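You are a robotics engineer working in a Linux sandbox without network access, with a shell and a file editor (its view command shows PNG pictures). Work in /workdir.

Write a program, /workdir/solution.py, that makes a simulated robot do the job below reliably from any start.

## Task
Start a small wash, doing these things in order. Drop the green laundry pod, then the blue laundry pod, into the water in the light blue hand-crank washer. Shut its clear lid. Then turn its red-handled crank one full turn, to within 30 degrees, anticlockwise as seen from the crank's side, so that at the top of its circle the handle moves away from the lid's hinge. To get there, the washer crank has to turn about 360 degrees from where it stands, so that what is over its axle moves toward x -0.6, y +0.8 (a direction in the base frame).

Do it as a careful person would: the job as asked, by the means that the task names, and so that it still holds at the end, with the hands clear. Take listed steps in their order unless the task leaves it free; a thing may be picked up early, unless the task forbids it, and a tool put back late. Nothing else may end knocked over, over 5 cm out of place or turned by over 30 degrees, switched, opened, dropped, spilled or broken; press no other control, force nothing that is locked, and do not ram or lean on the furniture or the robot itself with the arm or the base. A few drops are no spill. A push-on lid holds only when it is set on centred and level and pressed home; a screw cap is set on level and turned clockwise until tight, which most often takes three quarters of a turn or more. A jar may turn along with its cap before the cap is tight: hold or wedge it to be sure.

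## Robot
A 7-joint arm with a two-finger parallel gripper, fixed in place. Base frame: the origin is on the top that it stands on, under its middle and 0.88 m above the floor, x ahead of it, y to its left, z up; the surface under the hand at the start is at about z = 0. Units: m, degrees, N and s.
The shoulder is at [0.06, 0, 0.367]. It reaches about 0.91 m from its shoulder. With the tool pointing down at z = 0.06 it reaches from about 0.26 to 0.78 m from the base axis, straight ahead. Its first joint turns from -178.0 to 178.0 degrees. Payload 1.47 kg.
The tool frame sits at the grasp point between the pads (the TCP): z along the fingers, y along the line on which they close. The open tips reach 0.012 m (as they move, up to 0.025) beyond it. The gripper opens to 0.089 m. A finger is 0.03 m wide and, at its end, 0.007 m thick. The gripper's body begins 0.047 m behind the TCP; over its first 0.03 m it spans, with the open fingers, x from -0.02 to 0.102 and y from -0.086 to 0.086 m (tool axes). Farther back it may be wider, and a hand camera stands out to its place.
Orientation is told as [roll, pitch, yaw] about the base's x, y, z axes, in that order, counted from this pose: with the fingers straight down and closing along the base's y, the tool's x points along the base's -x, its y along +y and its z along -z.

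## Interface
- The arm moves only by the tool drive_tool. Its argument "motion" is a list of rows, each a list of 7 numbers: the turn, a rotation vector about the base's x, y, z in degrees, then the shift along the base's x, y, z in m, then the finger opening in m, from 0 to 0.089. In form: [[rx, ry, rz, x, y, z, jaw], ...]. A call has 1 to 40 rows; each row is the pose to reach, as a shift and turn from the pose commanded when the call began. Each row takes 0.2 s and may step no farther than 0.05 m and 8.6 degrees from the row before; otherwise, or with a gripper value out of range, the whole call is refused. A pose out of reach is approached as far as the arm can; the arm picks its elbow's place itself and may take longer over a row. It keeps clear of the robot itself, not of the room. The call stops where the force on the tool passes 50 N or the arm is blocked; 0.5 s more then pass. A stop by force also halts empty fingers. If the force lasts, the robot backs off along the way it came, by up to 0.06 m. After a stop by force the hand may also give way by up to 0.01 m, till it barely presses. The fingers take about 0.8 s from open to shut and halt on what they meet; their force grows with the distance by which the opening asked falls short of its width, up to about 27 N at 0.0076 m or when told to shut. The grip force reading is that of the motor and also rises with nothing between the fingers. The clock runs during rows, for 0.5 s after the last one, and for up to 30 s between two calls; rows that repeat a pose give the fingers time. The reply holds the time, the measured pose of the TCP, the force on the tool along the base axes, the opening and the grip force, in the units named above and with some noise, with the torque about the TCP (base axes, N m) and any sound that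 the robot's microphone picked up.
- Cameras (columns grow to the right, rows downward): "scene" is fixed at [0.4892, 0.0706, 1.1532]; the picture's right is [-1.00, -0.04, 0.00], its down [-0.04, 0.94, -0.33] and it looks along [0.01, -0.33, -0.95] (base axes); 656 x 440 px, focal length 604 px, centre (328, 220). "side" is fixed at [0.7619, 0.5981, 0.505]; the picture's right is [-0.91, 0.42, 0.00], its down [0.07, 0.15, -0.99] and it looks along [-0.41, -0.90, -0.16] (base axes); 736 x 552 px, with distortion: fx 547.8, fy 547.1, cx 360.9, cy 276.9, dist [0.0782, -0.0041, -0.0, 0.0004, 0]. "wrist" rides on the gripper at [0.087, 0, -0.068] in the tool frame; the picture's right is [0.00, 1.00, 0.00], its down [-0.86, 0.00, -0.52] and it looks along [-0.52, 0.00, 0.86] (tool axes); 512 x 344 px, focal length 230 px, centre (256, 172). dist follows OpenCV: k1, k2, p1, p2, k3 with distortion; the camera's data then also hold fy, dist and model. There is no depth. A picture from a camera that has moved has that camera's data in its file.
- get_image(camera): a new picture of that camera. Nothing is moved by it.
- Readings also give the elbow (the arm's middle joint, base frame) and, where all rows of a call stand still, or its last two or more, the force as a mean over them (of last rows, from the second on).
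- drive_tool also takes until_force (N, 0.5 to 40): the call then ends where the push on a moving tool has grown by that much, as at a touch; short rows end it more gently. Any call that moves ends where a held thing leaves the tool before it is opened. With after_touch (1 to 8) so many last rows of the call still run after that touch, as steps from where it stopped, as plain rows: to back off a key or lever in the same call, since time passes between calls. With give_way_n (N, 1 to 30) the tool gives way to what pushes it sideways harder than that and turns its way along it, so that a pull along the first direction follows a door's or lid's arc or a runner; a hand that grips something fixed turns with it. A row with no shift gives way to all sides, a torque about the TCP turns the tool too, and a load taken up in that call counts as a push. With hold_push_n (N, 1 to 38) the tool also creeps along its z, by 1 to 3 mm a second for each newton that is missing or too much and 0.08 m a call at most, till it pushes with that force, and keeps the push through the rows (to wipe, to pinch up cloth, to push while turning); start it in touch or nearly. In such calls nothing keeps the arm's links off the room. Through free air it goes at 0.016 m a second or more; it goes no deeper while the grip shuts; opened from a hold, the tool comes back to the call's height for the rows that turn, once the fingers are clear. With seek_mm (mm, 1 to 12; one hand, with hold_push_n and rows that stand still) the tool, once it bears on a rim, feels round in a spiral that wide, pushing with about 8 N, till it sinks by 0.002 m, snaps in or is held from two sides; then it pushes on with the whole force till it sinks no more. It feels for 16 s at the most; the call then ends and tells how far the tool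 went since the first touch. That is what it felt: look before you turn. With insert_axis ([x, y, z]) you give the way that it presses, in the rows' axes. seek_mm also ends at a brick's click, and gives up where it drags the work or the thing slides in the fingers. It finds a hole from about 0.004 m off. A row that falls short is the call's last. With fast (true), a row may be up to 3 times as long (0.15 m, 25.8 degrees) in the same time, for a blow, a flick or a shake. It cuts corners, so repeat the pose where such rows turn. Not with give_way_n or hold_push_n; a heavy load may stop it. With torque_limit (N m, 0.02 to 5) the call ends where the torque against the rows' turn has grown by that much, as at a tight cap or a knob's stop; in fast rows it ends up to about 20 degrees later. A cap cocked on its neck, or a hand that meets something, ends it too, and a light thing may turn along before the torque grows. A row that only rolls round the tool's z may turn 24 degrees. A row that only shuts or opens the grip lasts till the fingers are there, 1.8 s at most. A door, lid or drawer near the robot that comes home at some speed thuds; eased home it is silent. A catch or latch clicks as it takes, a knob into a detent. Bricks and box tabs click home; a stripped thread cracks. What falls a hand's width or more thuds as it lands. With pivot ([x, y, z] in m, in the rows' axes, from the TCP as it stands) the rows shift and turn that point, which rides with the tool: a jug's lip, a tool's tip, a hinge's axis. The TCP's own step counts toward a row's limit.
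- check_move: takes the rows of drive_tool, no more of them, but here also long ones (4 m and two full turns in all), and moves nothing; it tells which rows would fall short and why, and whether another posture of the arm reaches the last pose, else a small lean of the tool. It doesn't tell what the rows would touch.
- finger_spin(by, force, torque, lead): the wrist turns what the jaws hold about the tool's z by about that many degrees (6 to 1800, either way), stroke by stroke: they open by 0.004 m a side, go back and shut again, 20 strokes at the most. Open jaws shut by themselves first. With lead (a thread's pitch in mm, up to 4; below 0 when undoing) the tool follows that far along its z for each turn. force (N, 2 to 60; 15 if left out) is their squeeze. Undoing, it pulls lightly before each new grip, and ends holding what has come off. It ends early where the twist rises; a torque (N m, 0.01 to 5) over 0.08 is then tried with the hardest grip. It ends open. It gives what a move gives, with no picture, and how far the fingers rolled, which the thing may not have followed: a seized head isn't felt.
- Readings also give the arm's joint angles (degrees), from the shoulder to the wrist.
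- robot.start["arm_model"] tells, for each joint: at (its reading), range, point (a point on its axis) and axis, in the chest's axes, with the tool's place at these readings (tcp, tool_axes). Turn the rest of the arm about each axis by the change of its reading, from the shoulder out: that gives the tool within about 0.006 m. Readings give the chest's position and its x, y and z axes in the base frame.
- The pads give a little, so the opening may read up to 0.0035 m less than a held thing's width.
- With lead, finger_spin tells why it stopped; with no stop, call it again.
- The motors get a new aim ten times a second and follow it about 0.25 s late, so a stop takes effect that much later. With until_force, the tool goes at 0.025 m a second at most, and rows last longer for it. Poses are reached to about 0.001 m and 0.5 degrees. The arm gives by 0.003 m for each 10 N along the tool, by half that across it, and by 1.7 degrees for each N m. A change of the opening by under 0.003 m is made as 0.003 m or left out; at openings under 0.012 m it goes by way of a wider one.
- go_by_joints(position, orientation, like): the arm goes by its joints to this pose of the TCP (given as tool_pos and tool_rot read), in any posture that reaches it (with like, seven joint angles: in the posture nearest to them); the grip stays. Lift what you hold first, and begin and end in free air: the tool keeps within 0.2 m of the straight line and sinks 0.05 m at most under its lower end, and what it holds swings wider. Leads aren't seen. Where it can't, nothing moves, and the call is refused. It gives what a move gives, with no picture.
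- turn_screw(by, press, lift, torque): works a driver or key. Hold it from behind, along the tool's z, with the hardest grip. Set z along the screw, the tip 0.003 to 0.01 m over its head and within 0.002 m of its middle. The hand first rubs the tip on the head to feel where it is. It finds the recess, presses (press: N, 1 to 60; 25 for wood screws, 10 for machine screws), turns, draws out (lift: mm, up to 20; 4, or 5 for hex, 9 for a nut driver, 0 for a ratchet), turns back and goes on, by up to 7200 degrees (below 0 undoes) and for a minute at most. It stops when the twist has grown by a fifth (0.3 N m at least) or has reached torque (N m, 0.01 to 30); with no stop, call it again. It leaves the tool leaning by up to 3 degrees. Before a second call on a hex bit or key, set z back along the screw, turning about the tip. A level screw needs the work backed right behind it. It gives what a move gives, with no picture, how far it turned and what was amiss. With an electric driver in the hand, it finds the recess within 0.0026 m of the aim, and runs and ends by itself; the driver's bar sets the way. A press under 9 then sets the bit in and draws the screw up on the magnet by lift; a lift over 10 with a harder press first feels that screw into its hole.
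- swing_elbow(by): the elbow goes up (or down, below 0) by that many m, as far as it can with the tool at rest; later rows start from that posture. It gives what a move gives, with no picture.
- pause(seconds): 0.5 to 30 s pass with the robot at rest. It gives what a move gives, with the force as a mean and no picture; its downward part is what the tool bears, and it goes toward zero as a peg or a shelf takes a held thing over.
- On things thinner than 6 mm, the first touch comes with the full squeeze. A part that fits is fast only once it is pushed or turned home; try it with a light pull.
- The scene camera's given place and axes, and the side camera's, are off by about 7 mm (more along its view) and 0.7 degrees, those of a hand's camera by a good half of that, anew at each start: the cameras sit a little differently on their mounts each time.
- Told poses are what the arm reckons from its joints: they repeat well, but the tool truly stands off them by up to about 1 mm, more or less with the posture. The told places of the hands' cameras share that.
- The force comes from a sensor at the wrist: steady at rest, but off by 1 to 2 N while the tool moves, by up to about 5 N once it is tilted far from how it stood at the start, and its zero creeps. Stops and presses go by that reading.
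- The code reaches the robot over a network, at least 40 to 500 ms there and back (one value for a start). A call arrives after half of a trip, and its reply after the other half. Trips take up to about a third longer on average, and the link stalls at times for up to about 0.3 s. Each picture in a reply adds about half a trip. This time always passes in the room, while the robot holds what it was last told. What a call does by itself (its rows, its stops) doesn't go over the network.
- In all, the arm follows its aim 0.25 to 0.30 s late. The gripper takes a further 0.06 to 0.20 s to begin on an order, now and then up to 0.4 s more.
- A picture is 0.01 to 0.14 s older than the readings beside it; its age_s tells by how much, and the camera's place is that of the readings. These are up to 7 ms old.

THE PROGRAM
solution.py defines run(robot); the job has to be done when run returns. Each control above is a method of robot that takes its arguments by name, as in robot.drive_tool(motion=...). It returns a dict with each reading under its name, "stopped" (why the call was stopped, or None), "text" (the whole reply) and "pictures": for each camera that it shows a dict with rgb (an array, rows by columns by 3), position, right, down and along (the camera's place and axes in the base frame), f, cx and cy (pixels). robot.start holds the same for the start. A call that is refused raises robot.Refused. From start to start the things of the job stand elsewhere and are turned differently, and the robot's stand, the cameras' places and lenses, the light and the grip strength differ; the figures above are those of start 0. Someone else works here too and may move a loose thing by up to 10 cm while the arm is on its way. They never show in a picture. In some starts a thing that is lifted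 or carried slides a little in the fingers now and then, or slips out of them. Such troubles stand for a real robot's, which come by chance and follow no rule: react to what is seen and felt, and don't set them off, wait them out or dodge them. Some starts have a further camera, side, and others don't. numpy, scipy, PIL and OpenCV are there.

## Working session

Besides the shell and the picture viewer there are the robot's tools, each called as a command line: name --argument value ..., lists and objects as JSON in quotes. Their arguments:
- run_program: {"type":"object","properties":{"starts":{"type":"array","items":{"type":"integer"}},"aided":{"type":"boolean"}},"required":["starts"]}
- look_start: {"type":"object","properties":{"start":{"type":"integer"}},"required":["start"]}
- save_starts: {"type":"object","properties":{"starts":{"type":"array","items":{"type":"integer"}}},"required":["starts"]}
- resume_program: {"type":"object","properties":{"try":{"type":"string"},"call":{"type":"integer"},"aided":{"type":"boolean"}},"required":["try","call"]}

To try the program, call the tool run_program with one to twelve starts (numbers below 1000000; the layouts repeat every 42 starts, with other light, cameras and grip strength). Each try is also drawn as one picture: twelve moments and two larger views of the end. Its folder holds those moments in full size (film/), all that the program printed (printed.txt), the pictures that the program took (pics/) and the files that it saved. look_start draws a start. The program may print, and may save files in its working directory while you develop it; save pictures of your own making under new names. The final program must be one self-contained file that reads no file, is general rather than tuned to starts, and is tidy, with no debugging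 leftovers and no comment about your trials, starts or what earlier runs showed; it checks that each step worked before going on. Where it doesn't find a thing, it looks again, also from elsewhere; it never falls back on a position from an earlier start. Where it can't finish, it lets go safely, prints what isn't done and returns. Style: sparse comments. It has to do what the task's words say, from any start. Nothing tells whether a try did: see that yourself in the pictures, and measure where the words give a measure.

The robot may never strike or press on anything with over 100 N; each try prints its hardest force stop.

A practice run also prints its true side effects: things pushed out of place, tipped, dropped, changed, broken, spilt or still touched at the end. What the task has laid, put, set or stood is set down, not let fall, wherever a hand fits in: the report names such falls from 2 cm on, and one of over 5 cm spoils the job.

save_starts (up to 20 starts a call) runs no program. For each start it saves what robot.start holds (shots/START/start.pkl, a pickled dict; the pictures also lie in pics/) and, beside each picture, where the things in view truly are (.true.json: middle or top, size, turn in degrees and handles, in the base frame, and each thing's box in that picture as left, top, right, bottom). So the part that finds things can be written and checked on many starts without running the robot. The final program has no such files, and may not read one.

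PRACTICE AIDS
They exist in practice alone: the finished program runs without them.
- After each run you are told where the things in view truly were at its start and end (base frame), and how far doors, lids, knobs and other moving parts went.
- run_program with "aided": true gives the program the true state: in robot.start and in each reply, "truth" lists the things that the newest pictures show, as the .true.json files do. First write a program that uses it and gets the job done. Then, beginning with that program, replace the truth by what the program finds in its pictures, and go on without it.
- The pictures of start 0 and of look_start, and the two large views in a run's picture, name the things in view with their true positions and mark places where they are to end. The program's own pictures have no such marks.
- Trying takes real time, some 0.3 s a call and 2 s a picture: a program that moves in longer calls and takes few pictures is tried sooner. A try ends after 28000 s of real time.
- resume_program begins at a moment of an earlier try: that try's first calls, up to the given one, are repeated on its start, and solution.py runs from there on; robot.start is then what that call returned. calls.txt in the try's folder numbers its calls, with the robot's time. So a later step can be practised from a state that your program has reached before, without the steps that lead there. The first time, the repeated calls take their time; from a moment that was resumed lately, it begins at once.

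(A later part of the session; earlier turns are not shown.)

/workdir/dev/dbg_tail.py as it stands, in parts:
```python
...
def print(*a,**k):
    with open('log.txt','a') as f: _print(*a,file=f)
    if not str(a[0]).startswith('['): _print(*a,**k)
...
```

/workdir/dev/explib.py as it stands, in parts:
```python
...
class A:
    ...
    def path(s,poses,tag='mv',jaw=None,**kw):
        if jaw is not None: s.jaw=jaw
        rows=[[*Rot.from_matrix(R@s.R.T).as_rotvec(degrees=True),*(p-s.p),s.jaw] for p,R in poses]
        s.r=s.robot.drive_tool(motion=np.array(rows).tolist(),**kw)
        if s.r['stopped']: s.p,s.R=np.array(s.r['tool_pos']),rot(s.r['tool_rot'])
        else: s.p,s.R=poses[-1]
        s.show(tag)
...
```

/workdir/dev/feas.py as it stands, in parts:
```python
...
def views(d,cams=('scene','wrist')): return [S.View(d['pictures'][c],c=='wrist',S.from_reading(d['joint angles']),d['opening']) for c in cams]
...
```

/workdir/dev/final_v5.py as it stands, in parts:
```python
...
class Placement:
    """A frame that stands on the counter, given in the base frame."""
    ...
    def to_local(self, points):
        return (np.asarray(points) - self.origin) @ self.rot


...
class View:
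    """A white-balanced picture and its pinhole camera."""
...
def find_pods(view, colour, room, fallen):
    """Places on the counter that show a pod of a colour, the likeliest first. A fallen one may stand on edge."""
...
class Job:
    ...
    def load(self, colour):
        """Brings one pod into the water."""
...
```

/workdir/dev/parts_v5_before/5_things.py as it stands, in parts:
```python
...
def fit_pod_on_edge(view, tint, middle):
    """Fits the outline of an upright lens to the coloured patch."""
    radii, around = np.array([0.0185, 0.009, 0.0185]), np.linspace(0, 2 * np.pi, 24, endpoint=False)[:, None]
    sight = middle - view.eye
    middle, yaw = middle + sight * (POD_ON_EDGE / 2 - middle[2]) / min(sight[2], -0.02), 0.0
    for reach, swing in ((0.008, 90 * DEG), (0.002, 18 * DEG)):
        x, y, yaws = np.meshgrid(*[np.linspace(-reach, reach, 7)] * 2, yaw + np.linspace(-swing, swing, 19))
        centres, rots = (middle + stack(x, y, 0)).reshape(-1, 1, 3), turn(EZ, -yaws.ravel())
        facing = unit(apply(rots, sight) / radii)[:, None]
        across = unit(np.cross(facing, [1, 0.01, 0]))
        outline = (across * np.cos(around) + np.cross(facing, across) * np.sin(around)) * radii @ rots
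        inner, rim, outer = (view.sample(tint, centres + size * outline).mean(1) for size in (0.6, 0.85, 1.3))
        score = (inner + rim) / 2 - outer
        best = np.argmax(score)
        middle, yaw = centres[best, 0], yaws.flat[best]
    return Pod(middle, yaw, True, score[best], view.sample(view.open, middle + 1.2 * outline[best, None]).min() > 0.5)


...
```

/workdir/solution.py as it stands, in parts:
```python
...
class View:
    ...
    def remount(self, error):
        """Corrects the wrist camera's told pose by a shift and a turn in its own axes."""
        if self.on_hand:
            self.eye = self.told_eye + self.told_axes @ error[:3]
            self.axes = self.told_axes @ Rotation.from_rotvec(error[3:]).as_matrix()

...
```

```bash
cd /workdir/dev; cat > t_sponge.py <<'E'
import sys, json, glob, os, importlib.util, numpy as np
from PIL import Image
spec=importlib.util.spec_from_file_location('S',sys.argv[1]);S=importlib.util.module_from_spec(spec);spec.loader.exec_module(S)
# sponge true (0,-0.4) = room (0.16,0.49); dispenser (0.359,0.01) = room (0.58,0.141)
room=S.Placement(0.4995,-0.565,np.pi/2)
print(room.to_local([0,-0.4,0]),room.to_local([0.359,0.01,0]))
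for f in sorted(glob.glob('/workdir/runs/070_start1113/pics/*_wrist.png'))[6:]:
    c=json.load(open(f[:-4]+'.json'));c['rgb']=np.array(Image.open(f).convert('RGB'))
    view=S.View(c,True,np.zeros(7),0.06);view.open[:]=1
    print(os.path.basename(f),[(p.origin[:2].round(3).tolist(),room.to_local(p.origin)[:2].round(3).tolist(),p.on_edge,round(float(p.likeness),2),bool(p.whole)) for p in S.find_pods(view,'green',room,True)])
E
python3 t_sponge.py final_v5.py
```

```text
[0.165  0.4995 0.    ] [0.575  0.1405 0.    ]
045_wrist.png []
049_wrist.png []
055_wrist.png []
057_wrist.png [([0.05, -0.572], [-0.007, 0.45], True, 0.39, True)]
064_wrist.png []
```

```bash
cd /workdir/dev; cat > t_sponge.py <<'E'
import sys, json, glob, os, importlib.util, numpy as np
from PIL import Image
spec=importlib.util.spec_from_file_location('S',sys.argv[1]);S=importlib.util.module_from_spec(spec);spec.loader.exec_module(S)
for dx,dy in [(0,0),(.012,0),(-.012,0),(0,.012),(0,-.012),(0.3,0)]:
    room=S.Placement(0.49+dx,-0.56+dy,np.pi/2)
    print('room off',dx,dy)
    for f in sorted(glob.glob('/workdir/runs/070_start1113/pics/*_wrist.png'))[6:]:
        c=json.load(open(f[:-4]+'.json'));c['rgb']=np.array(Image.open(f).convert('RGB'))
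        view=S.View(c,True,np.zeros(7),0.06);view.open[:]=1
        r=[(p.origin[:2].round(3).tolist(),room.to_local(p.origin)[:2].round(3).tolist(),p.on_edge,round(float(p.likeness),2),bool(p.whole)) for p in S.find_pods(view,'green',room,True)]
        if r: print('  ',os.path.basename(f),r)
E
python3 t_sponge.py final_v5.py; grep -n "POD_TINTS\|FILM_HEIGHT =" final_v5.py
```

```text
room off 0 0
   057_wrist.png [([0.056, -0.591], [-0.031, 0.434], True, 0.41, True)]
room off 0.012 0
   057_wrist.png [([0.056, -0.591], [-0.031, 0.446], True, 0.41, True)]
room off -0.012 0
   057_wrist.png [([0.056, -0.591], [-0.031, 0.422], True, 0.41, True)]
room off 0 0.012
   045_wrist.png [([-0.007, -0.436], [0.112, 0.497], True, 0.56, True), ([0.02, -0.432], [0.116, 0.47], True, 0.49, True)]
   049_wrist.png [([-0.011, -0.44], [0.108, 0.501], True, 0.56, True)]
   055_wrist.png [([-0.007, -0.432], [0.116, 0.497], True, 0.57, True)]
   057_wrist.png [([-0.01, -0.431], [0.117, 0.5], True, 0.53, True)]
   064_wrist.png [([-0.017, -0.433], [0.115, 0.507], True, 0.56, True)]
room off 0 -0.012
   055_wrist.png [([0.012, -0.364], [0.208, 0.478], True, 0.53, True)]
   057_wrist.png [([0.021, -0.367], [0.205, 0.469], True, 0.56, True), ([0.056, -0.591], [-0.019, 0.434], True, 0.41, True)]
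   064_wrist.png [([0.012, -0.367], [0.205, 0.478], True, 0.56, True)]
room off 0.3 0
1076:POD_TINTS = {'green': (125, 28, 0.3), 'blue': (226, 17, 0.36)}
1077:FILM_HEIGHT = 0.0085
1213:    middle, spread, least = POD_TINTS[colour]
1505:        for colour in POD_TINTS:
```

```bash
cd /workdir/dev
cat > t_edge2.py <<'E'
import sys, json, glob, os, importlib.util, numpy as np
from PIL import Image
from multiprocessing import Pool
def mod(p,n):
    spec=importlib.util.spec_from_file_location(n,p);S=importlib.util.module_from_spec(spec);spec.loader.exec_module(S);return S
A=mod('final_v5.py','A');B=mod('../solution.py','B')
def one(run):
    out=[]
    V=[json.loads(l) for l in open(f'{run}/views.txt')]
    fs=sorted(glob.glob(f'{run}/pics/*.png'))[-len(V):]
    for v,f in zip(V,fs):
        if v.get('room') is None: continue
        c=json.load(open(f[:-4]+'.json'));c['rgb']=np.array(Image.open(f).convert('RGB'))
        for col in ('green','blue'):
            res=[]
            for S in (A,B):
                view=S.View(c,v['cam']=='wrist',np.array(v['q']),v['jaw']);view.remount(np.array(v['mount']));room=S.Placement(*v['room'])
                res.append(S.find_pods(view,col,room,True))
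            for p in res[0]:
                if p.on_edge:
                    m=[q for q in res[1] if np.linalg.norm(q.origin-p.origin)<0.02]
                    out.append(f"{os.path.basename(run)} {os.path.basename(f)[:5]} {col[0]} {p.origin[:2].round(3)} room{room.to_local(p.origin)[:2].round(2)} d{np.linalg.norm(view.eye-p.origin):.2f} {p.likeness:.2f} -> "+(f"{'E' if m[0].on_edge else 'F'} {m[0].likeness:.2f}" if m else 'none'))
    return out
if __name__=='__main__':
    runs=[r for p in sys.argv[1:] for r in sorted(glob.glob(f'/workdir/runs/{p}')) if os.path.exists(r+'/views.txt')]
    with Pool(os.cpu_count()) as P:
        for o in P.map(one,runs): print('\n'.join(o)) if o else None
E
sed -i 's/return Pod(middle, yaw, True, score\[best\], view.sample(view.open, middle + 1.2 \* outline\[best, None\]).min() > 0.5)/whole = view.sample(view.open, middle + 1.2 * outline[best, None]).min() > 0.5\n    return Pod(middle, yaw, True, score[best] - outer[best], whole)/' parts/5_things.py; ./build.sh; diff final_v5.py ../solution.py; python3 t_sponge.py ../solution.py; nproc; python3 t_edge2.py '053_*' '054_*' | head -90
```

```text
1282c1282,1283
<     return Pod(middle, yaw, True, score[best], view.sample(view.open, middle + 1.2 * outline[best, None]).min() > 0.5)
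---
>     whole = view.sample(view.open, middle + 1.2 * outline[best, None]).min() > 0.5
>     return Pod(middle, yaw, True, score[best] - outer[best], whole)
room off 0 0
   057_wrist.png [([0.056, -0.591], [-0.031, 0.434], True, 0.41, True)]
room off 0.012 0
   057_wrist.png [([0.056, -0.591], [-0.031, 0.446], True, 0.41, True)]
room off -0.012 0
   057_wrist.png [([0.056, -0.591], [-0.031, 0.422], True, 0.41, True)]
room off 0 0.012
room off 0 -0.012
   057_wrist.png [([0.056, -0.591], [-0.019, 0.434], True, 0.41, True)]
room off 0.3 0
2
053_start497 049_w g [ 0.379 -0.174] room[0.85 0.32] d0.28 0.75 -> E 0.70
053_start497 129_w b [ 0.317 -0.175] room[0.79 0.32] d0.24 0.93 -> E 0.93
053_start497 151_w g [ 0.43  -0.226] room[0.9  0.27] d0.25 0.86 -> E 0.86
053_start497 151_w b [ 0.315 -0.175] room[0.78 0.32] d0.23 0.92 -> E 0.92
053_start497 155_w g [ 0.435 -0.229] room[0.9  0.27] d0.34 0.70 -> E 0.66
053_start497 155_w b [ 0.315 -0.174] room[0.78 0.32] d0.33 0.92 -> E 0.90
053_start497 156_s g [ 0.439 -0.226] room[0.91 0.27] d1.32 0.79 -> E 0.63
053_start497 156_s b [ 0.32  -0.172] room[0.79 0.32] d1.35 0.93 -> E 0.87
053_start497 159_w g [ 0.435 -0.231] room[0.9  0.27] d0.37 0.58 -> E 0.53
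053_start497 159_w b [ 0.316 -0.174] room[0.78 0.32] d0.36 0.84 -> E 0.82
053_start497 161_w g [ 0.435 -0.227] room[0.9  0.27] d0.36 0.81 -> E 0.80
053_start497 161_w b [ 0.313 -0.172] room[0.78 0.32] d0.38 0.87 -> E 0.84
053_start497 164_w g [ 0.43  -0.224] room[0.9  0.27] d0.45 0.89 -> E 0.89
053_start497 164_w b [ 0.316 -0.175] room[0.79 0.32] d0.40 0.83 -> E 0.79
053_start497 174_w g [ 0.437 -0.228] room[0.91 0.27] d0.38 0.95 -> E 0.92
053_start497 174_w b [ 0.317 -0.173] room[0.79 0.32] d0.45 0.91 -> E 0.91
053_start497 181_w g [ 0.432 -0.217] room[0.9  0.28] d0.67 0.52 -> E 0.48
053_start497 181_w g [ 0.43  -0.238] room[0.9  0.26] d0.68 0.44 -> E 0.36
054_start497 097_w g [ 0.351 -0.161] room[0.82 0.33] d0.20 0.97 -> E 0.97
054_start497 100_w g [ 0.35  -0.161] room[0.82 0.33] d0.15 0.79 -> E 0.79
054_start497 112_w b [ 0.472 -0.097] room[0.95 0.4 ] d0.27 0.83 -> E 0.83
054_start497 117_w b [ 0.471 -0.103] room[0.94 0.39] d0.26 0.78 -> E 0.78
054_start497 119_w b [ 0.466 -0.12 ] room[0.94 0.38] d0.21 0.37 -> E 0.37
054_start497 133_w b [ 0.477 -0.097] room[0.95 0.4 ] d0.23 0.86 -> E 0.84
054_start497 146_w b [ 0.477 -0.094] room[0.95 0.4 ] d0.20 0.77 -> E 0.67
054_start497 148_w b [ 0.477 -0.096] room[0.95 0.4 ] d0.14 0.85 -> E 0.81
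054_start497 247_w g [ 0.402 -0.181] room[0.88 0.31] d0.17 0.58 -> E 0.58
054_start497 296_w g [ 0.308 -0.243] room[0.78 0.25] d0.70 0.57 -> E 0.57
054_start497 334_w g [ 0.288 -0.259] room[0.76 0.24] d0.49 0.85 -> E 0.85
```

```bash
cd /workdir; cp solution.py dev/final_v6.py; python3 -m py_compile solution.py && rm -rf __pycache__
```

```text
(no output)
```

run_program --starts '[1121,1122,1123,1124,1125,1126,1127,1170,1129,1130,1131,1132]'

```text
start 1121: the program ran to its end; ended at 304 s after 163 calls; force stops 0; side effects: none; picture: runs/074_start1121/film.png
truly, at the start (base frame, m): laundry pod middle [0.277, 0.078, 0.009], turned -139.0 degrees; hand-crank washer middle [0.694, -0.032, 0.109], turned -167.0 degrees; laundry pod middle [0.5, 0.091, 0.009], turned 120.0 degrees; hand-crank washer lid middle [0.713, -0.11, 0.333], turned to 74.7 degrees (shut 0.0, open 100.0); washer crank middle [0.535, -0.057, 0.201], turned to -0.0 degrees (shut 0.0, open 360.0); floor cleaner bottle middle [0.09, -0.309, 0.709], turned 172.0 degrees; floor cleaner bottle cap middle [0.09, -0.309, 0.822], turned 172.0 degrees; floor cleaner bottle middle [0.091, -0.382, 0.709], turned 175.0 degrees; drain cleaner bottle middle [-0.004, -0.309, 0.699], turned 179.0 degrees; floor cleaner bottle cap middle [0.091, -0.382, 0.822], turned 175.0 degrees; dryer sheet box middle [0.722, -0.305, 0.635], turned -179.0 degrees; drain cleaner bottle cap middle [-0.004, -0.309, 0.802], turned 179.0 degrees; drain cleaner bottle middle [-0.004, -0.38, 0.699], turned -178.0 degrees
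truly, at the end (base frame, m): laundry pod middle [0.762, -0.045, 0.103], turned 110.0 degrees; hand-crank washer middle [0.694, -0.032, 0.109], turned -168.0 degrees; laundry pod middle [0.686, 0.045, 0.103], turned -130.0 degrees; hand-crank washer lid middle [0.694, -0.021, 0.218], turned to -0.0 degrees (shut 0.0, open 100.0); washer crank middle [0.536, -0.06, 0.201], turned to 356.3 degrees (shut 0.0, open 360.0); dryer sheet box middle [0.722, -0.305, 0.635], turned -179.0 degrees; colour sheet box middle [0.722, -0.37, 0.635], turned -178.0 degrees; salt block middle [0.864, -0.313, 0.62], turned -177.0 degrees
truly, parts that move: hand-crank washer lid turns from 0 (shut) to 100 (open) degrees: 74.7 at the start, -0 to 74.7 on the way, -0 at the end; washer crank turns from 0 (shut) to 360 (open) degrees: -0 at the start, -0 to 356.3 on the way, 356.3 at the end; top centre laundry drawer slides from 0 (shut) to 420 (open) mm: 0 at the start, 0 to 0 on the way, 0 at the end; detergent dispenser pump slides from 0 (shut) to 14 (open) mm: -0 at the start, -0 to -0 on the way, -0 at the end; right laundry drawer slides from 0 (shut) to 420 (open) mm: 0 at the start, 0 to 0 on the way, 0 at the end; spin dryer power switch turns from 0 (shut) to 12 (open) degrees: -0 at the start, -0 to -0 on the way, -0 at the end; spin dryer lid turns from 0 (shut) to 100 (open) degrees: -0 at the start, -0 to -0 on the way, -0 at the end
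Done: drop in the green pod
Done: drop in the blue pod
Done: shut the lid
Done: turn the crank

start 1122: the program ran to its end; ended at 295 s after 152 calls; force stops 0; side effects: none; picture: runs/074_start1122/film.png
truly, at the start (base frame, m): laundry pod middle [0.164, -0.335, 0.009], turned 115.0 degrees; hand-crank washer middle [0.351, -0.625, 0.109], turned 116.0 degrees; laundry pod middle [0.118, -0.199, 0.009], turned 4.0 degrees; hand-crank washer lid middle [0.279, -0.662, 0.333], turned to 74.7 degrees (shut 0.0, open 100.0); washer crank middle [0.29, -0.476, 0.201], turned to -0.0 degrees (shut 0.0, open 360.0); floor cleaner bottle middle [-0.155, -0.282, 0.709], turned 127.0 degrees
truly, at the end (base frame, m): laundry pod middle [0.38, -0.559, 0.103], turned -77.0 degrees; hand-crank washer middle [0.351, -0.625, 0.109], turned 116.0 degrees; laundry pod middle [0.372, -0.662, 0.102], turned -159.0 degrees; hand-crank washer lid middle [0.361, -0.623, 0.218], turned to -0.0 degrees (shut 0.0, open 100.0); washer crank middle [0.289, -0.476, 0.201], turned to 358.6 degrees (shut 0.0, open 360.0); dryer sheet box middle [0.295, -0.726, 0.635], turned 136.0 degrees; colour sheet box middle [0.249, -0.772, 0.635], turned 137.0 degrees; salt block middle [0.39, -0.832, 0.62], turned 138.0 degrees; colour sheet box middle [0.202, -0.819, 0.635], turned 133.0 degrees; dryer sheet box middle [0.333, -0.882, 0.635], turned 139.0 degrees
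truly, parts that move: hand-crank washer lid turns from 0 (shut) to 100 (open) degrees: 74.7 at the start, -0 to 74.7 on the way, -0 at the end; washer crank turns from 0 (shut) to 360 (open) degrees: -0 at the start, -0.3 to 358.6 on the way, 358.6 at the end; top centre laundry drawer slides from 0 (shut) to 420 (open) mm: 0 at the start, 0 to 0 on the way, 0 at the end; detergent dispenser pump slides from 0 (shut) to 14 (open) mm: -0 at the start, -0 to -0 on the way, -0 at the end; middle centre laundry drawer slides from 0 (shut) to 420 (open) mm: 0 at the start, 0 to 0 on the way, 0 at the end; spin dryer power switch turns from 0 (shut) to 12 (open) degrees: -0 at the start, -0 to -0 on the way, -0 at the end; spin dryer lid turns from 0 (shut) to 100 (open) degrees: -0 at the start, -0 to -0 on the way, -0 at the end; spin dryer drum turns from 0 (shut) to 360 (open) degrees: -0 at the start, -0 to -0 on the way, -0 at the end
Done: drop in the green pod
Done: drop in the blue pod
Done: shut the lid
Done: turn the crank

start 1123: the program ran to its end; ended at 347 s after 171 calls; force stops 0; side effects: none; picture: runs/074_start1123/film.png
truly, at the start (base frame, m): laundry pod middle [0.039, -0.259, 0.009], turned 151.0 degrees; hand-crank washer middle [0.302, -0.432, 0.109], turned 132.0 degrees; laundry pod middle [0.044, -0.17, 0.009], turned 119.0 degrees; hand-crank washer lid middle [0.244, -0.488, 0.333], turned to 74.7 degrees (shut 0.0, open 100.0); washer crank middle [0.201, -0.307, 0.201], turned to -0.0 degrees (shut 0.0, open 360.0); floor cleaner bottle middle [-0.155, -0.282, 0.709], turned 127.0 degrees; floor cleaner bottle middle [-0.205, -0.335, 0.709], turned 130.0 degrees; dryer sheet box middle [0.295, -0.726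, 0.635], turned 136.0 degrees; floor cleaner bottle cap middle [-0.155, -0.282, 0.822], turned 127.0 degrees; drain cleaner bottle middle [-0.221, -0.216, 0.699], turned 134.0 degrees; colour sheet box middle [0.249, -0.772, 0.635], turned 137.0 degrees
truly, at the end (base frame, m): laundry pod middle [0.38, -0.435, 0.103], turned 136.0 degrees; hand-crank washer middle [0.302, -0.432, 0.109], turned 132.0 degrees; laundry pod middle [0.329, -0.437, 0.103], turned -94.0 degrees; hand-crank washer lid middle [0.311, -0.427, 0.218], turned to -0.0 degrees (shut 0.0, open 100.0); washer crank middle [0.199, -0.309, 0.201], turned to 357.0 degrees (shut 0.0, open 360.0); detergent dispenser pump middle [-0.094, -0.391, 0.22], slid to -0.0 (shut 0.0, open 0.014); dryer sheet box middle [0.295, -0.726, 0.635], turned 136.0 degrees
truly, parts that move: hand-crank washer lid turns from 0 (shut) to 100 (open) degrees: 74.7 at the start, -0 to 74.7 on the way, -0 at the end; washer crank turns from 0 (shut) to 360 (open) degrees: -0 at the start, -0 to 357 on the way, 357 at the end; detergent dispenser pump slides from 0 (shut) to 14 (open) mm: -0 at the start, -0 to -0 on the way, -0 at the end; right laundry drawer slides from 0 (shut) to 420 (open) mm: 0 at the start, 0 to 0 on the way, 0 at the end; top centre laundry drawer slides from 0 (shut) to 420 (open) mm: 0 at the start, 0 to 0 on the way, 0 at the end
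Done: drop in the green pod
Done: drop in the blue pod
Done: shut the lid
Done: turn the crank

start 1124: the program ran to its end; ended at 272 s after 144 calls; force stops 0; side effects: none; picture: runs/074_start1124/film.png
truly, at the start (base frame, m): laundry pod middle [0.079, -0.247, 0.009], turned 91.0 degrees; hand-crank washer middle [0.367, -0.498, 0.109], turned 46.0 degrees; laundry pod middle [0.17, -0.18, 0.009], turned 47.0 degrees; hand-crank washer lid middle [0.308, -0.444, 0.333], turned to 74.7 degrees (shut 0.0, open 100.0); washer crank middle [0.486, -0.39, 0.201], turned to -0.0 degrees (shut 0.0, open 360.0)
truly, at the end (base frame, m): laundry pod middle [0.375, -0.576, 0.103], turned -52.0 degrees; hand-crank washer middle [0.367, -0.498, 0.109], turned 46.0 degrees; laundry pod middle [0.417, -0.497, 0.103], turned -159.0 degrees; hand-crank washer lid middle [0.372, -0.507, 0.218], turned to -0.0 degrees (shut 0.0, open 100.0); washer crank middle [0.485, -0.389, 0.201], turned to 358.3 degrees (shut 0.0, open 360.0); dryer sheet box middle [0.295, -0.727, 0.635], turned 136.0 degrees; colour sheet box middle [0.249, -0.772, 0.635], turned 137.0 degrees; salt block middle [0.39, -0.832, 0.62], turned 138.0 degrees
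truly, parts that move: hand-crank washer lid turns from 0 (shut) to 100 (open) degrees: 74.7 at the start, -0 to 74.7 on the way, -0 at the end; washer crank turns from 0 (shut) to 360 (open) degrees: -0 at the start, -0 to 358.3 on the way, 358.3 at the end; top centre laundry drawer slides from 0 (shut) to 420 (open) mm: 0 at the start, 0 to 0 on the way, 0 at the end; detergent dispenser pump slides from 0 (shut) to 14 (open) mm: -0 at the start, -0 to -0 on the way, -0 at the end; right laundry drawer slides from 0 (shut) to 420 (open) mm: 0 at the start, 0 to 0 on the way, 0 at the end; spin dryer power switch turns from 0 (shut) to 12 (open) degrees: -0 at the start, -0 to -0 on the way, -0 at the end
Done: drop in the green pod
Done: drop in the blue pod
Done: shut the lid
Done: turn the crank

start 1125: the program ran to its end; ended at 348 s after 154 calls; force stops 0; side effects: none; picture: runs/074_start1125/film.png
truly, at the start (base frame, m): laundry pod middle [0.201, -0.03, 0.009], turned 76.0 degrees; hand-crank washer middle [0.558, 0.283, 0.109], turned 179.0 degrees; laundry pod middle [0.379, 0.11, 0.009], turned -55.0 degrees; hand-crank washer lid middle [0.56, 0.202, 0.333], turned to 74.7 degrees (shut 0.0, open 100.0); washer crank middle [0.398, 0.293, 0.201], turned to -0.0 degrees (shut 0.0, open 360.0); floor cleaner bottle middle [0.282, -0.155, 0.709], turned -143.0 degrees; floor cleaner bottle middle [0.334, -0.205, 0.709], turned -140.0 degrees; drain cleaner bottle middle [0.216, -0.221, 0.699], turned -136.0 degrees; dryer sheet box middle [0.727, 0.295, 0.635], turned -134.0 degrees; drain cleaner bottle middle [0.266, -0.272, 0.699], turned -133.0 degrees; detergent dispenser pump middle [0.391, -0.094, 0.22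], slid to -0.0 (shut 0.0, open 0.014); colour sheet box middle [0.772, 0.248, 0.635], turned -133.0 degrees
truly, at the end (base frame, m): laundry pod middle [0.632, 0.289, 0.103], turned -92.0 degrees; hand-crank washer middle [0.558, 0.283, 0.109], turned 179.0 degrees; laundry pod middle [0.548, 0.296, 0.103], turned -49.0 degrees; hand-crank washer lid middle [0.561, 0.293, 0.218], turned to -0.0 degrees (shut 0.0, open 100.0); washer crank middle [0.398, 0.292, 0.201], turned to 358.6 degrees (shut 0.0, open 360.0); dryer sheet box middle [0.727, 0.295, 0.635], turned -134.0 degrees; colour sheet box middle [0.772, 0.248, 0.635], turned -133.0 degrees; colour sheet box middle [0.819, 0.202, 0.635], turned -137.0 degrees; detergent dispenser pump middle [0.391, -0.094, 0.22], slid to -0.0 (shut 0.0, open 0.014); salt block middle [0.832, 0.389, 0.62], turned -132.0 degrees
truly, parts that move: hand-crank washer lid turns from 0 (shut) to 100 (open) degrees: 74.7 at the start, -0 to 74.7 on the way, -0 at the end; washer crank turns from 0 (shut) to 360 (open) degrees: -0 at the start, -0.1 to 358.6 on the way, 358.6 at the end; detergent dispenser pump slides from 0 (shut) to 14 (open) mm: -0 at the start, -0 to -0 on the way, -0 at the end; right laundry drawer slides from 0 (shut) to 420 (open) mm: 0 at the start, 0 to 0 on the way, 0 at the end
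Done: drop in the green pod
Done: drop in the blue pod
Done: shut the lid
Done: turn the crank

start 1126: the program ran to its end; ended at 570 s after 257 calls; force stops 0; side effects: none; picture: runs/074_start1126/film.png
truly, at the start (base frame, m): laundry pod middle [0.54, 0.075, 0.009], turned 93.0 degrees; hand-crank washer middle [0.647, -0.116, 0.109], turned -92.0 degrees; laundry pod middle [0.255, -0.15, 0.009], turned 126.0 degrees; hand-crank washer lid middle [0.728, -0.116, 0.333], turned to 74.7 degrees (shut 0.0, open 100.0); washer crank middle [0.632, -0.276, 0.201], turned to -0.0 degrees (shut 0.0, open 360.0); floor cleaner bottle middle [0.09, -0.309, 0.709], turned 172.0 degrees; floor cleaner bottle middle [0.091, -0.382, 0.709], turned 175.0 degrees
truly, at the end (base frame, m): laundry pod middle [0.562, -0.109, 0.103], turned -2.0 degrees; hand-crank washer middle [0.647, -0.116, 0.109], turned -92.0 degrees; laundry pod middle [0.6, -0.14, 0.103], turned -125.0 degrees; hand-crank washer lid middle [0.637, -0.113, 0.218], turned to -0.0 degrees (shut 0.0, open 100.0); washer crank middle [0.637, -0.276, 0.201], turned to 354.8 degrees (shut 0.0, open 360.0); dryer sheet box middle [0.722, -0.305, 0.635], turned -179.0 degrees; colour sheet box middle [0.722, -0.37, 0.635], turned -178.0 degrees; salt block middle [0.864, -0.313, 0.62], turned -177.0 degrees; colour sheet box middle [0.722, -0.436, 0.635], turned 178.0 degrees; dryer sheet box middle [0.859, -0.389, 0.635], turned -176.0 degrees
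truly, parts that move: hand-crank washer lid turns from 0 (shut) to 100 (open) degrees: 74.7 at the start, -0 to 74.7 on the way, -0 at the end; washer crank turns from 0 (shut) to 360 (open) degrees: -0 at the start, -0 to 354.8 on the way, 354.8 at the end; detergent dispenser pump slides from 0 (shut) to 14 (open) mm: -0 at the start, -0 to -0 on the way, -0 at the end; top centre laundry drawer slides from 0 (shut) to 420 (open) mm: 0 at the start, 0 to 0 on the way, 0 at the end; middle centre laundry drawer slides from 0 (shut) to 420 (open) mm: 0 at the start, 0 to 0 on the way, 0 at the end; spin dryer lid turns from 0 (shut) to 100 (open) degrees: -0 at the start, -0 to -0 on the way, -0 at the end; spin dryer power switch turns from 0 (shut) to 12 (open) degrees: -0 at the start, -0 to -0 on the way, -0 at the end; spin dryer drum turns from 0 (shut) to 360 (open) degrees: -0 at the start, -0 to -0 on the way, -0 at the end
Done: drop in the green pod
Done: drop in the blue pod
Done: shut the lid
Done: turn the crank

start 1127: the program ran to its end; ended at 544 s after 184 calls; force stops 0; side effects: none; picture: runs/074_start1127/film.png
truly, at the start (base frame, m): laundry pod middle [0.427, -0.163, 0.009], turned -86.0 degrees; hand-crank washer middle [0.652, -0.042, 0.109], turned 3.0 degrees; laundry pod middle [0.218, -0.214, 0.009], turned 38.0 degrees; hand-crank washer lid middle [0.645, 0.039, 0.333], turned to 74.7 degrees (shut 0.0, open 100.0); washer crank middle [0.813, -0.042, 0.201], turned to -0.0 degrees (shut 0.0, open 360.0)
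truly, at the end (base frame, m): laundry pod middle [0.705, -0.045, 0.103], turned -69.0 degrees; hand-crank washer middle [0.652, -0.042, 0.109], turned 3.0 degrees; laundry pod middle [0.634, 0.022, 0.103], turned -7.0 degrees; hand-crank washer lid middle [0.65, -0.052, 0.218], turned to -0.0 degrees (shut 0.0, open 100.0); washer crank middle [0.813, -0.044, 0.099], turned to 178.8 degrees (shut 0.0, open 360.0)
truly, parts that move: hand-crank washer lid turns from 0 (shut) to 100 (open) degrees: 74.7 at the start, -0 to 74.7 on the way, -0 at the end; washer crank turns from 0 (shut) to 360 (open) degrees: -0 at the start, -0 to 178.8 on the way, 178.8 at the end; spin dryer lid turns from 0 (shut) to 100 (open) degrees: -0 at the start, -0 to -0 on the way, -0 at the end; spin dryer power switch turns from 0 (shut) to 12 (open) degrees: -0 at the start, -0 to -0 on the way, -0 at the end; top centre laundry drawer slides from 0 (shut) to 420 (open) mm: 0 at the start, 0 to 0 on the way, 0 at the end; detergent dispenser pump slides from 0 (shut) to 14 (open) mm: -0 at the start, -0 to -0 on the way, -0 at the end; middle centre laundry drawer slides from 0 (shut) to 420 (open) mm: 0 at the start, 0 to 0 on the way, 0 at the end; spin dryer drum turns from 0 (shut) to 360 (open) degrees: -0 at the start, -0 to -0 on the way, -0 at the end
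Done: drop in the green pod
Done: drop in the blue pod
Done: shut the lid
Stopped: no safe way was found for the arm. Not done: turn the crank

start 1170: the program ran to its end; ended at 655 s after 283 calls; force stops 0; side effects: none; picture: runs/074_start1170/film.png
truly, at the start (base frame, m): laundry pod middle [-0.025, -0.145, 0.009], turned 20.0 degrees; hand-crank washer middle [0.557, -0.051, 0.109], turned -94.0 degrees; laundry pod middle [0.266, -0.096, 0.009], turned -167.0 degrees; hand-crank washer lid middle [0.638, -0.054, 0.333], turned to 74.7 degrees (shut 0.0, open 100.0); washer crank middle [0.538, -0.211, 0.201], turned to -0.0 degrees (shut 0.0, open 360.0); floor cleaner bottle middle [0.09, -0.309, 0.709], turned 172.0 degrees; floor cleaner bottle middle [0.091, -0.382, 0.709], turned 175.0 degrees; floor cleaner bottle cap middle [0.09, -0.309, 0.822], turned 172.0 degrees; drain cleaner bottle middle [-0.004, -0.309, 0.699], turned 179.0 degrees; drain cleaner bottle middle [-0.004, -0.38, 0.699], turned -178.0 degrees; bulb box middle [0.431, -0.32, 0.995], turned -173.0 degrees; dryer sheet box middle [0.722, -0.305, 0.635], turned -179.0 degrees; colour sheet box middle [0.722, -0.37, 0.635], turned -178.0 degrees
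truly, at the end (base frame, m): laundry pod middle [0.578, -0.018, 0.103], turned -101.0 degrees; hand-crank washer middle [0.556, -0.051, 0.109], turned -94.0 degrees; laundry pod middle [0.478, -0.02, 0.103], turned -22.0 degrees; hand-crank washer lid middle [0.546, -0.048, 0.218], turned to -0.0 degrees (shut 0.0, open 100.0); washer crank middle [0.54, -0.211, 0.201], turned to 355.0 degrees (shut 0.0, open 360.0); dryer sheet box middle [0.722, -0.305, 0.635], turned -179.0 degrees; detergent dispenser pump middle [0.21, -0.342, 0.22], slid to -0.0 (shut 0.0, open 0.014); colour sheet box middle [0.722, -0.37, 0.635], turned -178.0 degrees
truly, parts that move: hand-crank washer lid turns from 0 (shut) to 100 (open) degrees: 74.7 at the start, -0 to 74.7 on the way, -0 at the end; washer crank turns from 0 (shut) to 360 (open) degrees: -0 at the start, -0 to 355 on the way, 355 at the end; detergent dispenser pump slides from 0 (shut) to 14 (open) mm: -0 at the start, -0 to -0 on the way, -0 at the end; top centre laundry drawer slides from 0 (shut) to 420 (open) mm: 0 at the start, 0 to 0 on the way, 0 at the end; spin dryer lid turns from 0 (shut) to 100 (open) degrees: -0 at the start, -0 to -0 on the way, -0 at the end; spin dryer power switch turns from 0 (shut) to 12 (open) degrees: -0 at the start, -0 to -0 on the way, -0 at the end; spin dryer drum turns from 0 (shut) to 360 (open) degrees: -0 at the start, -0 to -0 on the way, -0 at the end
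Done: drop in the green pod
Done: drop in the blue pod
Done: shut the lid
Done: turn the crank

start 1129: the program ran to its end; ended at 487 s after 214 calls; force stops 0; side effects: none; picture: runs/074_start1129/film.png
truly, at the start (base frame, m): laundry pod middle [0.039, -0.154, 0.009], turned 176.0 degrees; hand-crank washer middle [0.663, 0.007, 0.109], turned -157.0 degrees; laundry pod middle [0.22, -0.002, 0.009], turned 25.0 degrees; hand-crank washer lid middle [0.698, -0.065, 0.333], turned to 74.7 degrees (shut 0.0, open 100.0); washer crank middle [0.512, -0.047, 0.201], turned to -0.0 degrees (shut 0.0, open 360.0)
truly, at the end (base frame, m): laundry pod middle [0.609, 0.067, 0.103], turned -141.0 degrees; hand-crank washer middle [0.663, 0.007, 0.109], turned -157.0 degrees; laundry pod middle [0.725, -0.011, 0.103], turned 10.0 degrees; hand-crank washer lid middle [0.662, 0.018, 0.218], turned to -0.0 degrees (shut 0.0, open 100.0); washer crank middle [0.514, -0.051, 0.201], turned to 355.6 degrees (shut 0.0, open 360.0); dryer sheet box middle [0.672, -0.305, 0.635], turned -179.0 degrees; colour sheet box middle [0.672, -0.37, 0.635], turned -178.0 degrees; salt block middle [0.814, -0.313, 0.62], turned -177.0 degrees
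truly, parts that move: hand-crank washer lid turns from 0 (shut) to 100 (open) degrees: 74.7 at the start, -0 to 74.7 on the way, -0 at the end; washer crank turns from 0 (shut) to 360 (open) degrees: -0 at the start, -0 to 355.6 on the way, 355.6 at the end; detergent dispenser pump slides from 0 (shut) to 14 (open) mm: -0 at the start, -0 to -0 on the way, -0 at the end; top centre laundry drawer slides from 0 (shut) to 420 (open) mm: 0 at the start, 0 to 0 on the way, 0 at the end; right laundry drawer slides from 0 (shut) to 420 (open) mm: 0 at the start, 0 to 0 on the way, 0 at the end; middle centre laundry drawer slides from 0 (shut) to 420 (open) mm: 0 at the start, 0 to 0 on the way, 0 at the end; spin dryer power switch turns from 0 (shut) to 12 (open) degrees: -0 at the start, -0 to -0 on the way, -0 at the end
The green pod slipped from the fingers.
Done: drop in the green pod
Done: drop in the blue pod
Done: shut the lid
Done: turn the crank

start 1130: the program ran to its end; ended at 367 s after 184 calls; force stops 0; side effects: none; picture: runs/074_start1130/film.png
truly, at the start (base frame, m): laundry pod middle [0.296, 0.082, 0.009], turned -96.0 degrees; hand-crank washer middle [0.66, -0.127, 0.109], turned 177.0 degrees; laundry pod middle [0.348, -0.033, 0.009], turned 165.0 degrees; hand-crank washer lid middle [0.659, -0.208, 0.333], turned to 74.7 degrees (shut 0.0, open 100.0); washer crank middle [0.5, -0.11, 0.201], turned to -0.0 degrees (shut 0.0, open 360.0); floor cleaner bottle middle [0.09, -0.309, 0.709], turned 172.0 degrees; floor cleaner bottle middle [0.091, -0.382, 0.709], turned 175.0 degrees
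truly, at the end (base frame, m): laundry pod middle [0.632, -0.051, 0.103], turned -67.0 degrees; hand-crank washer middle [0.66, -0.127, 0.109], turned 177.0 degrees; laundry pod middle [0.624, -0.105, 0.103], turned -103.0 degrees; hand-crank washer lid middle [0.663, -0.117, 0.218], turned to -0.0 degrees (shut 0.0, open 100.0); washer crank middle [0.5, -0.114, 0.201], turned to 355.9 degrees (shut 0.0, open 360.0); dryer sheet box middle [0.722, -0.305, 0.635], turned -179.0 degrees; colour sheet box middle [0.722, -0.37, 0.635], turned -178.0 degrees; salt block middle [0.864, -0.313, 0.62], turned -177.0 degrees; colour sheet box middle [0.722, -0.436, 0.635], turned 178.0 degrees
truly, parts that move: hand-crank washer lid turns from 0 (shut) to 100 (open) degrees: 74.7 at the start, -0 to 74.7 on the way, -0 at the end; washer crank turns from 0 (shut) to 360 (open) degrees: -0 at the start, -0 to 355.9 on the way, 355.9 at the end; detergent dispenser pump slides from 0 (shut) to 14 (open) mm: -0 at the start, -0 to -0 on the way, -0 at the end; top centre laundry drawer slides from 0 (shut) to 420 (open) mm: 0 at the start, 0 to 0 on the way, 0 at the end; right laundry drawer slides from 0 (shut) to 420 (open) mm: 0 at the start, 0 to 0 on the way, 0 at the end; spin dryer power switch turns from 0 (shut) to 12 (open) degrees: -0 at the start, -0 to -0 on the way, -0 at the end; middle centre laundry drawer slides from 0 (shut) to 420 (open) mm: 0 at the start, 0 to 0 on the way, 0 at the end
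Done: drop in the green pod
The blue pod slipped from the fingers.
Done: drop in the blue pod
Done: shut the lid
Done: turn the crank

start 1131: the program ran to its end; ended at 375 s after 183 calls; force stops 0; side effects: none; picture: runs/074_start1131/film.png
truly, at the start (base frame, m): laundry pod middle [0.253, 0.037, 0.009], turned -149.0 degrees; hand-crank washer middle [0.682, -0.196, 0.109], turned 80.0 degrees; laundry pod middle [0.395, -0.198, 0.009], turned 151.0 degrees; hand-crank washer lid middle [0.603, -0.184, 0.333], turned to 74.7 degrees (shut 0.0, open 100.0); washer crank middle [0.72, -0.04, 0.201], turned to -0.0 degrees (shut 0.0, open 360.0); floor cleaner bottle middle [0.09, -0.309, 0.709], turned 172.0 degrees; floor cleaner bottle middle [0.091, -0.382, 0.709], turned 175.0 degrees; drain cleaner bottle middle [-0.004, -0.309, 0.699], turned 179.0 degrees; floor cleaner bottle cap middle [0.091, -0.382, 0.822], turned 175.0 degrees; dryer sheet box middle [0.722, -0.305, 0.635], turned -179.0 degrees; toilet cleaner bottle middle [-0.096, -0.312, 0.692], turned 171.0 degrees; colour sheet box middle [0.722, -0.37, 0.635], turned -178.0 degrees
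truly, at the end (base frame, m): laundry pod middle [0.759, -0.226, 0.103], turned 158.0 degrees; hand-crank washer middle [0.682, -0.196, 0.109], turned 80.0 degrees; laundry pod middle [0.683, -0.198, 0.103], turned 1.0 degrees; hand-crank washer lid middle [0.692, -0.2, 0.218], turned to -0.0 degrees (shut 0.0, open 100.0); washer crank middle [0.717, -0.039, 0.201], turned to 356.1 degrees (shut 0.0, open 360.0); dryer sheet box middle [0.722, -0.305, 0.635], turned -179.0 degrees; salt block middle [0.864, -0.313, 0.62], turned -177.0 degrees; colour sheet box middle [0.722, -0.37, 0.635], turned -178.0 degrees; colour sheet box middle [0.722, -0.436, 0.635], turned 178.0 degrees; dryer sheet box middle [0.859, -0.389, 0.635], turned -176.0 degrees
truly, parts that move: hand-crank washer lid turns from 0 (shut) to 100 (open) degrees: 74.7 at the start, -0 to 74.7 on the way, -0 at the end; washer crank turns from 0 (shut) to 360 (open) degrees: -0 at the start, -0 to 356.1 on the way, 356.1 at the end; top centre laundry drawer slides from 0 (shut) to 420 (open) mm: 0 at the start, 0 to 0 on the way, 0 at the end; detergent dispenser pump slides from 0 (shut) to 14 (open) mm: -0 at the start, -0 to -0 on the way, -0 at the end; right laundry drawer slides from 0 (shut) to 420 (open) mm: 0 at the start, 0 to 0 on the way, 0 at the end; spin dryer lid turns from 0 (shut) to 100 (open) degrees: -0 at the start, -0 to -0 on the way, -0 at the end; spin dryer drum turns from 0 (shut) to 360 (open) degrees: -0 at the start, -0 to -0 on the way, -0 at the end; spin dryer power switch turns from 0 (shut) to 12 (open) degrees: -0 at the start, -0 to -0 on the way, -0 at the end
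Done: drop in the green pod
Done: drop in the blue pod
Done: shut the lid
Done: turn the crank

start 1132: the program ran to its end; ended at 264 s after 143 calls; force stops 0; side effects: none; picture: runs/074_start1132/film.png
truly, at the start (base frame, m): laundry pod middle [0.242, -0.051, 0.009], turned 73.0 degrees; hand-crank washer middle [0.599, -0.113, 0.109], turned 119.0 degrees; laundry pod middle [0.197, -0.223, 0.009], turned 14.0 degrees; hand-crank washer lid middle [0.53, -0.155, 0.333], turned to 74.7 degrees (shut 0.0, open 100.0); washer crank middle [0.528, 0.031, 0.201], turned to -0.0 degrees (shut 0.0, open 360.0); floor cleaner bottle middle [0.09, -0.309, 0.709], turned 172.0 degrees; floor cleaner bottle middle [0.091, -0.382, 0.709], turned 175.0 degrees; drain cleaner bottle middle [-0.004, -0.309, 0.699], turned 179.0 degrees
truly, at the end (base frame, m): laundry pod middle [0.657, -0.074, 0.102], turned 45.0 degrees; hand-crank washer middle [0.599, -0.113, 0.109], turned 119.0 degrees; laundry pod middle [0.599, -0.1, 0.103], turned 20.0 degrees; hand-crank washer lid middle [0.609, -0.111, 0.218], turned to -0.0 degrees (shut 0.0, open 100.0); washer crank middle [0.526, 0.03, 0.201], turned to 357.2 degrees (shut 0.0, open 360.0); dryer sheet box middle [0.722, -0.305, 0.635], turned -179.0 degrees; colour sheet box middle [0.722, -0.37, 0.635], turned -178.0 degrees
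truly, parts that move: hand-crank washer lid turns from 0 (shut) to 100 (open) degrees: 74.7 at the start, -0 to 74.7 on the way, -0 at the end; washer crank turns from 0 (shut) to 360 (open) degrees: -0 at the start, -0 to 357.2 on the way, 357.2 at the end; detergent dispenser pump slides from 0 (shut) to 14 (open) mm: -0 at the start, -0 to -0 on the way, -0 at the end; top centre laundry drawer slides from 0 (shut) to 420 (open) mm: 0 at the start, 0 to 0 on the way, 0 at the end; right laundry drawer slides from 0 (shut) to 420 (open) mm: 0 at the start, 0 to 0 on the way, 0 at the end
Done: drop in the green pod
Done: drop in the blue pod
Done: shut the lid
Done: turn the crank
```

```bash
cd /workdir; cmp dev/final_v6.py solution.py && echo same; tail -45 runs/074_start1127/calls.txt; ls runs/074_start1127/pics | grep png | tail -8; cat dev/dbg_tail.py; cat dev/feas.py
```

```text
same
139 371.2 s go_by_joints
140 372.6 s go_by_joints
141 373.0 s get_image
142 377.1 s go_by_joints
143 379.4 s go_by_joints
144 379.8 s get_image
145 411.3 s drive_tool
146 413.6 s go_by_joints
147 415.6 s go_by_joints
148 417.7 s go_by_joints
149 419.5 s go_by_joints
150 420.7 s go_by_joints
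151 422.0 s go_by_joints
152 423.3 s go_by_joints
153 426.8 s drive_tool
154 429.3 s drive_tool
155 431.3 s drive_tool
156 433.6 s go_by_joints
157 435.6 s go_by_joints
158 437.2 s go_by_joints
159 437.5 s get_image
160 440.9 s go_by_joints
161 441.2 s get_image
162 472.6 s drive_tool
163 474.8 s go_by_joints
164 476.3 s go_by_joints
165 479.0 s drive_tool
166 480.2 s go_by_joints
167 483.5 s drive_tool
168 484.8 s go_by_joints
169 486.3 s go_by_joints
170 487.4 s go_by_joints
171 490.9 s drive_tool
172 493.3 s drive_tool
173 495.2 s drive_tool
174 498.8 s go_by_joints
175 500.9 s go_by_joints
176 502.2 s go_by_joints
177 503.8 s go_by_joints
178 505.3 s go_by_joints
179 506.9 s go_by_joints
180 507.2 s get_image
181 510.5 s go_by_joints
182 510.9 s get_image
183 543.7 s drive_tool
158_wrist.png
161_wrist.png
176_wrist.png
179_wrist.png
196_wrist.png
198_wrist.png
219_wrist.png
221_wrist.png


import time as _time, functools as _ft
_T0=_time.process_time();_ROBOT=[None]
def _log(*a): print('[%4.0f %3.0f]'%(_ROBOT[0].reply.get('t',0) if _ROBOT[0] else 0,_time.process_time()-_T0),*a,flush=True)
def _wrap(cls,name,after):
    f=getattr(cls,name)
    def g(self,*a,**k):
        r=f(self,*a,**k);after(self,r,*a,**k);return r
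    setattr(cls,name,g)
def _P(p): return None if p is None else '(%.4f %.4f %.1f)'%(*p.origin[:2],p.yaw/DEG)
def _Q(q): return str(np.round(to_reading(q)).astype(int).tolist()).replace(' ','')
_wrap(Arm,'__init__',lambda s,r,*a:_ROBOT.__setitem__(0,s))
def _note(s,r,reply,aim=None):
    s.reply=reply
    heard=[l for l in reply['text'].split('\n') if 'heard' in l]
    if r or heard: _log('   !',r,heard,'F',reply['wrist_force'],'pos',reply['tool_pos'])
_wrap(Arm,'note',_note)
_STD=('t:','tool_pos','tool_rot','wrist_force','ft_torque','opening','grip_force','joint angles','elbow:','chest ','stops so far','stopped','heard','mean force','joints allow')
def _odd(s,r,reply,aim=None):
    for l in reply['text'].split('\n'):
        if l.strip() and not l.startswith(_STD) and l not in _SEEN:
            _SEEN.add(l);_log('   ODD',l[:150],reply['joint angles'])
_SEEN=set()
_wrap(Arm,'note',_odd)
def _bj(s,r,goal,like):
    dev=np.abs(s.q-goal).max()/DEG;cl=s.world.clearances(s.q[None],s.jaw);k=min(cl,key=lambda n:cl[n][0])
    if r or dev>6 or cl[k][0]<.5: _log('   go',r,_Q(goal),'dev %.0f'%dev,k,'%.2f'%cl[k][0])
_wrap(Arm,'by_joints',_bj)
_wrap(Arm,'travel',lambda s,r,g: r and _log('  travel',r))
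_wrap(Arm,'grip',lambda s,r,j: (0.01<j<0.029 or .039<j<.04) and _log('  grip',s.opening,s.reply['grip_force'],'F',s.reply['wrist_force'],'crank %.0f'%(s.world.crank/DEG)))
_wrap(Job,'reach',lambda s,p,m,plans=None:_log('reach',type(m).__name__,'%.2f'%p.clearance,_Q(s.arm.q),'%.0f-%.0f'%(m.start/DEG,m.end/DEG) if hasattr(m,'start') else ''))
_wrap(WasherFit,'__init__',lambda s,r,v,*a:_log('  fit',len(v),_P(s.washer),'c %.1f'%(s.crank/DEG),s.matched.astype(int),s.share.round(2),s.sound,(s.mount/[1e-3,1e-3,1e-3,DEG,DEG,DEG]).round(1) if len(v)>1 else ''))
_wrap(Job,'pods_in',lambda s,r,v,c:_log('  pods',c,[(_P(p),round(float(p.likeness),2),bool(p.whole),'E'*p.on_edge) for p in r]))
_wrap(Job,'in_tub',lambda s,r,v,c:_log('  tub',c,r if r is None else r.round(3)))
_fr=fit_room
def fit_room(v):
    r=_fr(v);_log('room',len(v),'%.2f'%r[0],_P(r[1]));return r
_print=print
def print(*a,**k):
    with open('log.txt','a') as f: _print(*a,file=f)
    if not str(a[0]).startswith('['): _print(*a,**k)
import json as _json
_JOB=[None]
_wrap(Job,'__init__',lambda s,r,*a:_JOB.__setitem__(0,s))
def _view(s,r,cam):
    w=s.world;f=lambda p:p and [*map(float,p.origin[:2]),float(p.yaw)]
    with open('views.txt','a') as o: o.write(_json.dumps(dict(cam=cam,q=s.q.tolist(),jaw=s.opening,mount=_JOB[0].mount.tolist(),washer=f(w.washer),room=f(w.room),crank=float(w.crank),eye=r.eye.tolist()))+'\n')
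_wrap(Arm,'view',_view)
_wrap(Arm,'by_tool',lambda s,r,g:_log('   tool',r,_Q(g),'dev %.0f'%(np.abs(s.q-g).max()/DEG)))
import sys,time;sys.path.insert(0,'/workdir')
from common import *
import importlib.util
def lib():
    src=''.join(open(f).read() for f in sorted(glob.glob('/workdir/dev/parts/[0-9]*.py')))
    open('/workdir/dev/sol.py','w').write(src);import sol;return sol
S=lib()
ROOM=json.load(open('/workdir/dev/rooms.json')) if os.path.exists('/workdir/dev/rooms.json') else {}
def trueroom(s,T):
    p=roompose(T) or roompose(load(s%42)[1])
    if p is None:
        if str(s%42) not in ROOM: return None
        return S.Placement(*ROOM[str(s%42)])
    a=np.radians(p[0]);o=p[1]+S.turn(S.EZ,a)[:2,:2]@[-0.37,-0.5];return S.Placement(o[0],o[1],a)
def truewasher(T):
    C=T['washer crank'];L=T['hand-crank washer lid'];d=np.array(C['pivot'][:2])-L['pivot'][:2]
    y=np.arctan2(d[1],d[0])+np.arctan2(0.1204,0.135);c=np.array(C['pivot'][:2])-0.135*np.array([np.cos(y),np.sin(y)])
    return S.Placement(c[0],c[1],y)
def views(d,cams=('scene','wrist')): return [S.View(d['pictures'][c],c=='wrist',S.from_reading(d['joint angles']),d['opening']) for c in cams]
def why(w,m,p):
    k=len(p.postures);st=m.state()
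    if 'lid' in st: st['lid']=[np.broadcast_to(a,k)[:,None] for a in st['lid']]
    if 'crank' in st: st['crank']=st['crank'][:,None]
    c=w.clearances(p.postures,np.broadcast_to(m.jaw,k),touching=m.touching,**st)
    return {n:round(float(v.min()),2) for n,v in c.items() if v.min()<1}
if __name__=='__main__':
    for s in ([int(a) for a in sys.argv[1:]] or starts()):
        d,T=load(s);w=S.World();w.room=trueroom(s,T) or S.Placement(-.37,-.5,0);w.washer=truewasher(T);w.washer_doubt=0.002
        if s in (17,27,33) and trueroom(s,T) is None: continue
        w.pods={str(i):S.Pod(p['centre'],np.radians(p['yaw'])) for i,p in enumerate(T['pods'])}
        P=S.Planner(w);q=S.from_reading(d['joint angles']);t0=time.time();out=f'{s} start {w.clearance(q[None],.089)[0]:.1f}'
        for name,m in [('p0',S.Pick('0',w.pods['0'])),('p1',S.Pick('1',w.pods['1'])),('drop',S.Drop(w.washer)),('nudge',S.PushLid(w.washer,S.LID_OPEN,45*S.DEG)),('press',S.PushLid(w.washer,8*S.DEG,0)),('crank',S.TurnCrank(w.washer,0,2*np.pi))]:
            if name=='drop': w.pods={}
            if name=='press': w.lid=(0,0)
            p=P.search(m,q)[0];out+=f' {name} {p.clearance:.1f}'
            if p.clearance<0.8: out+=f' {why(w,m,p)} {(p.choice).round(2)}'
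        print(out,'t %.0f'%(time.time()-t0),flush=True)
```

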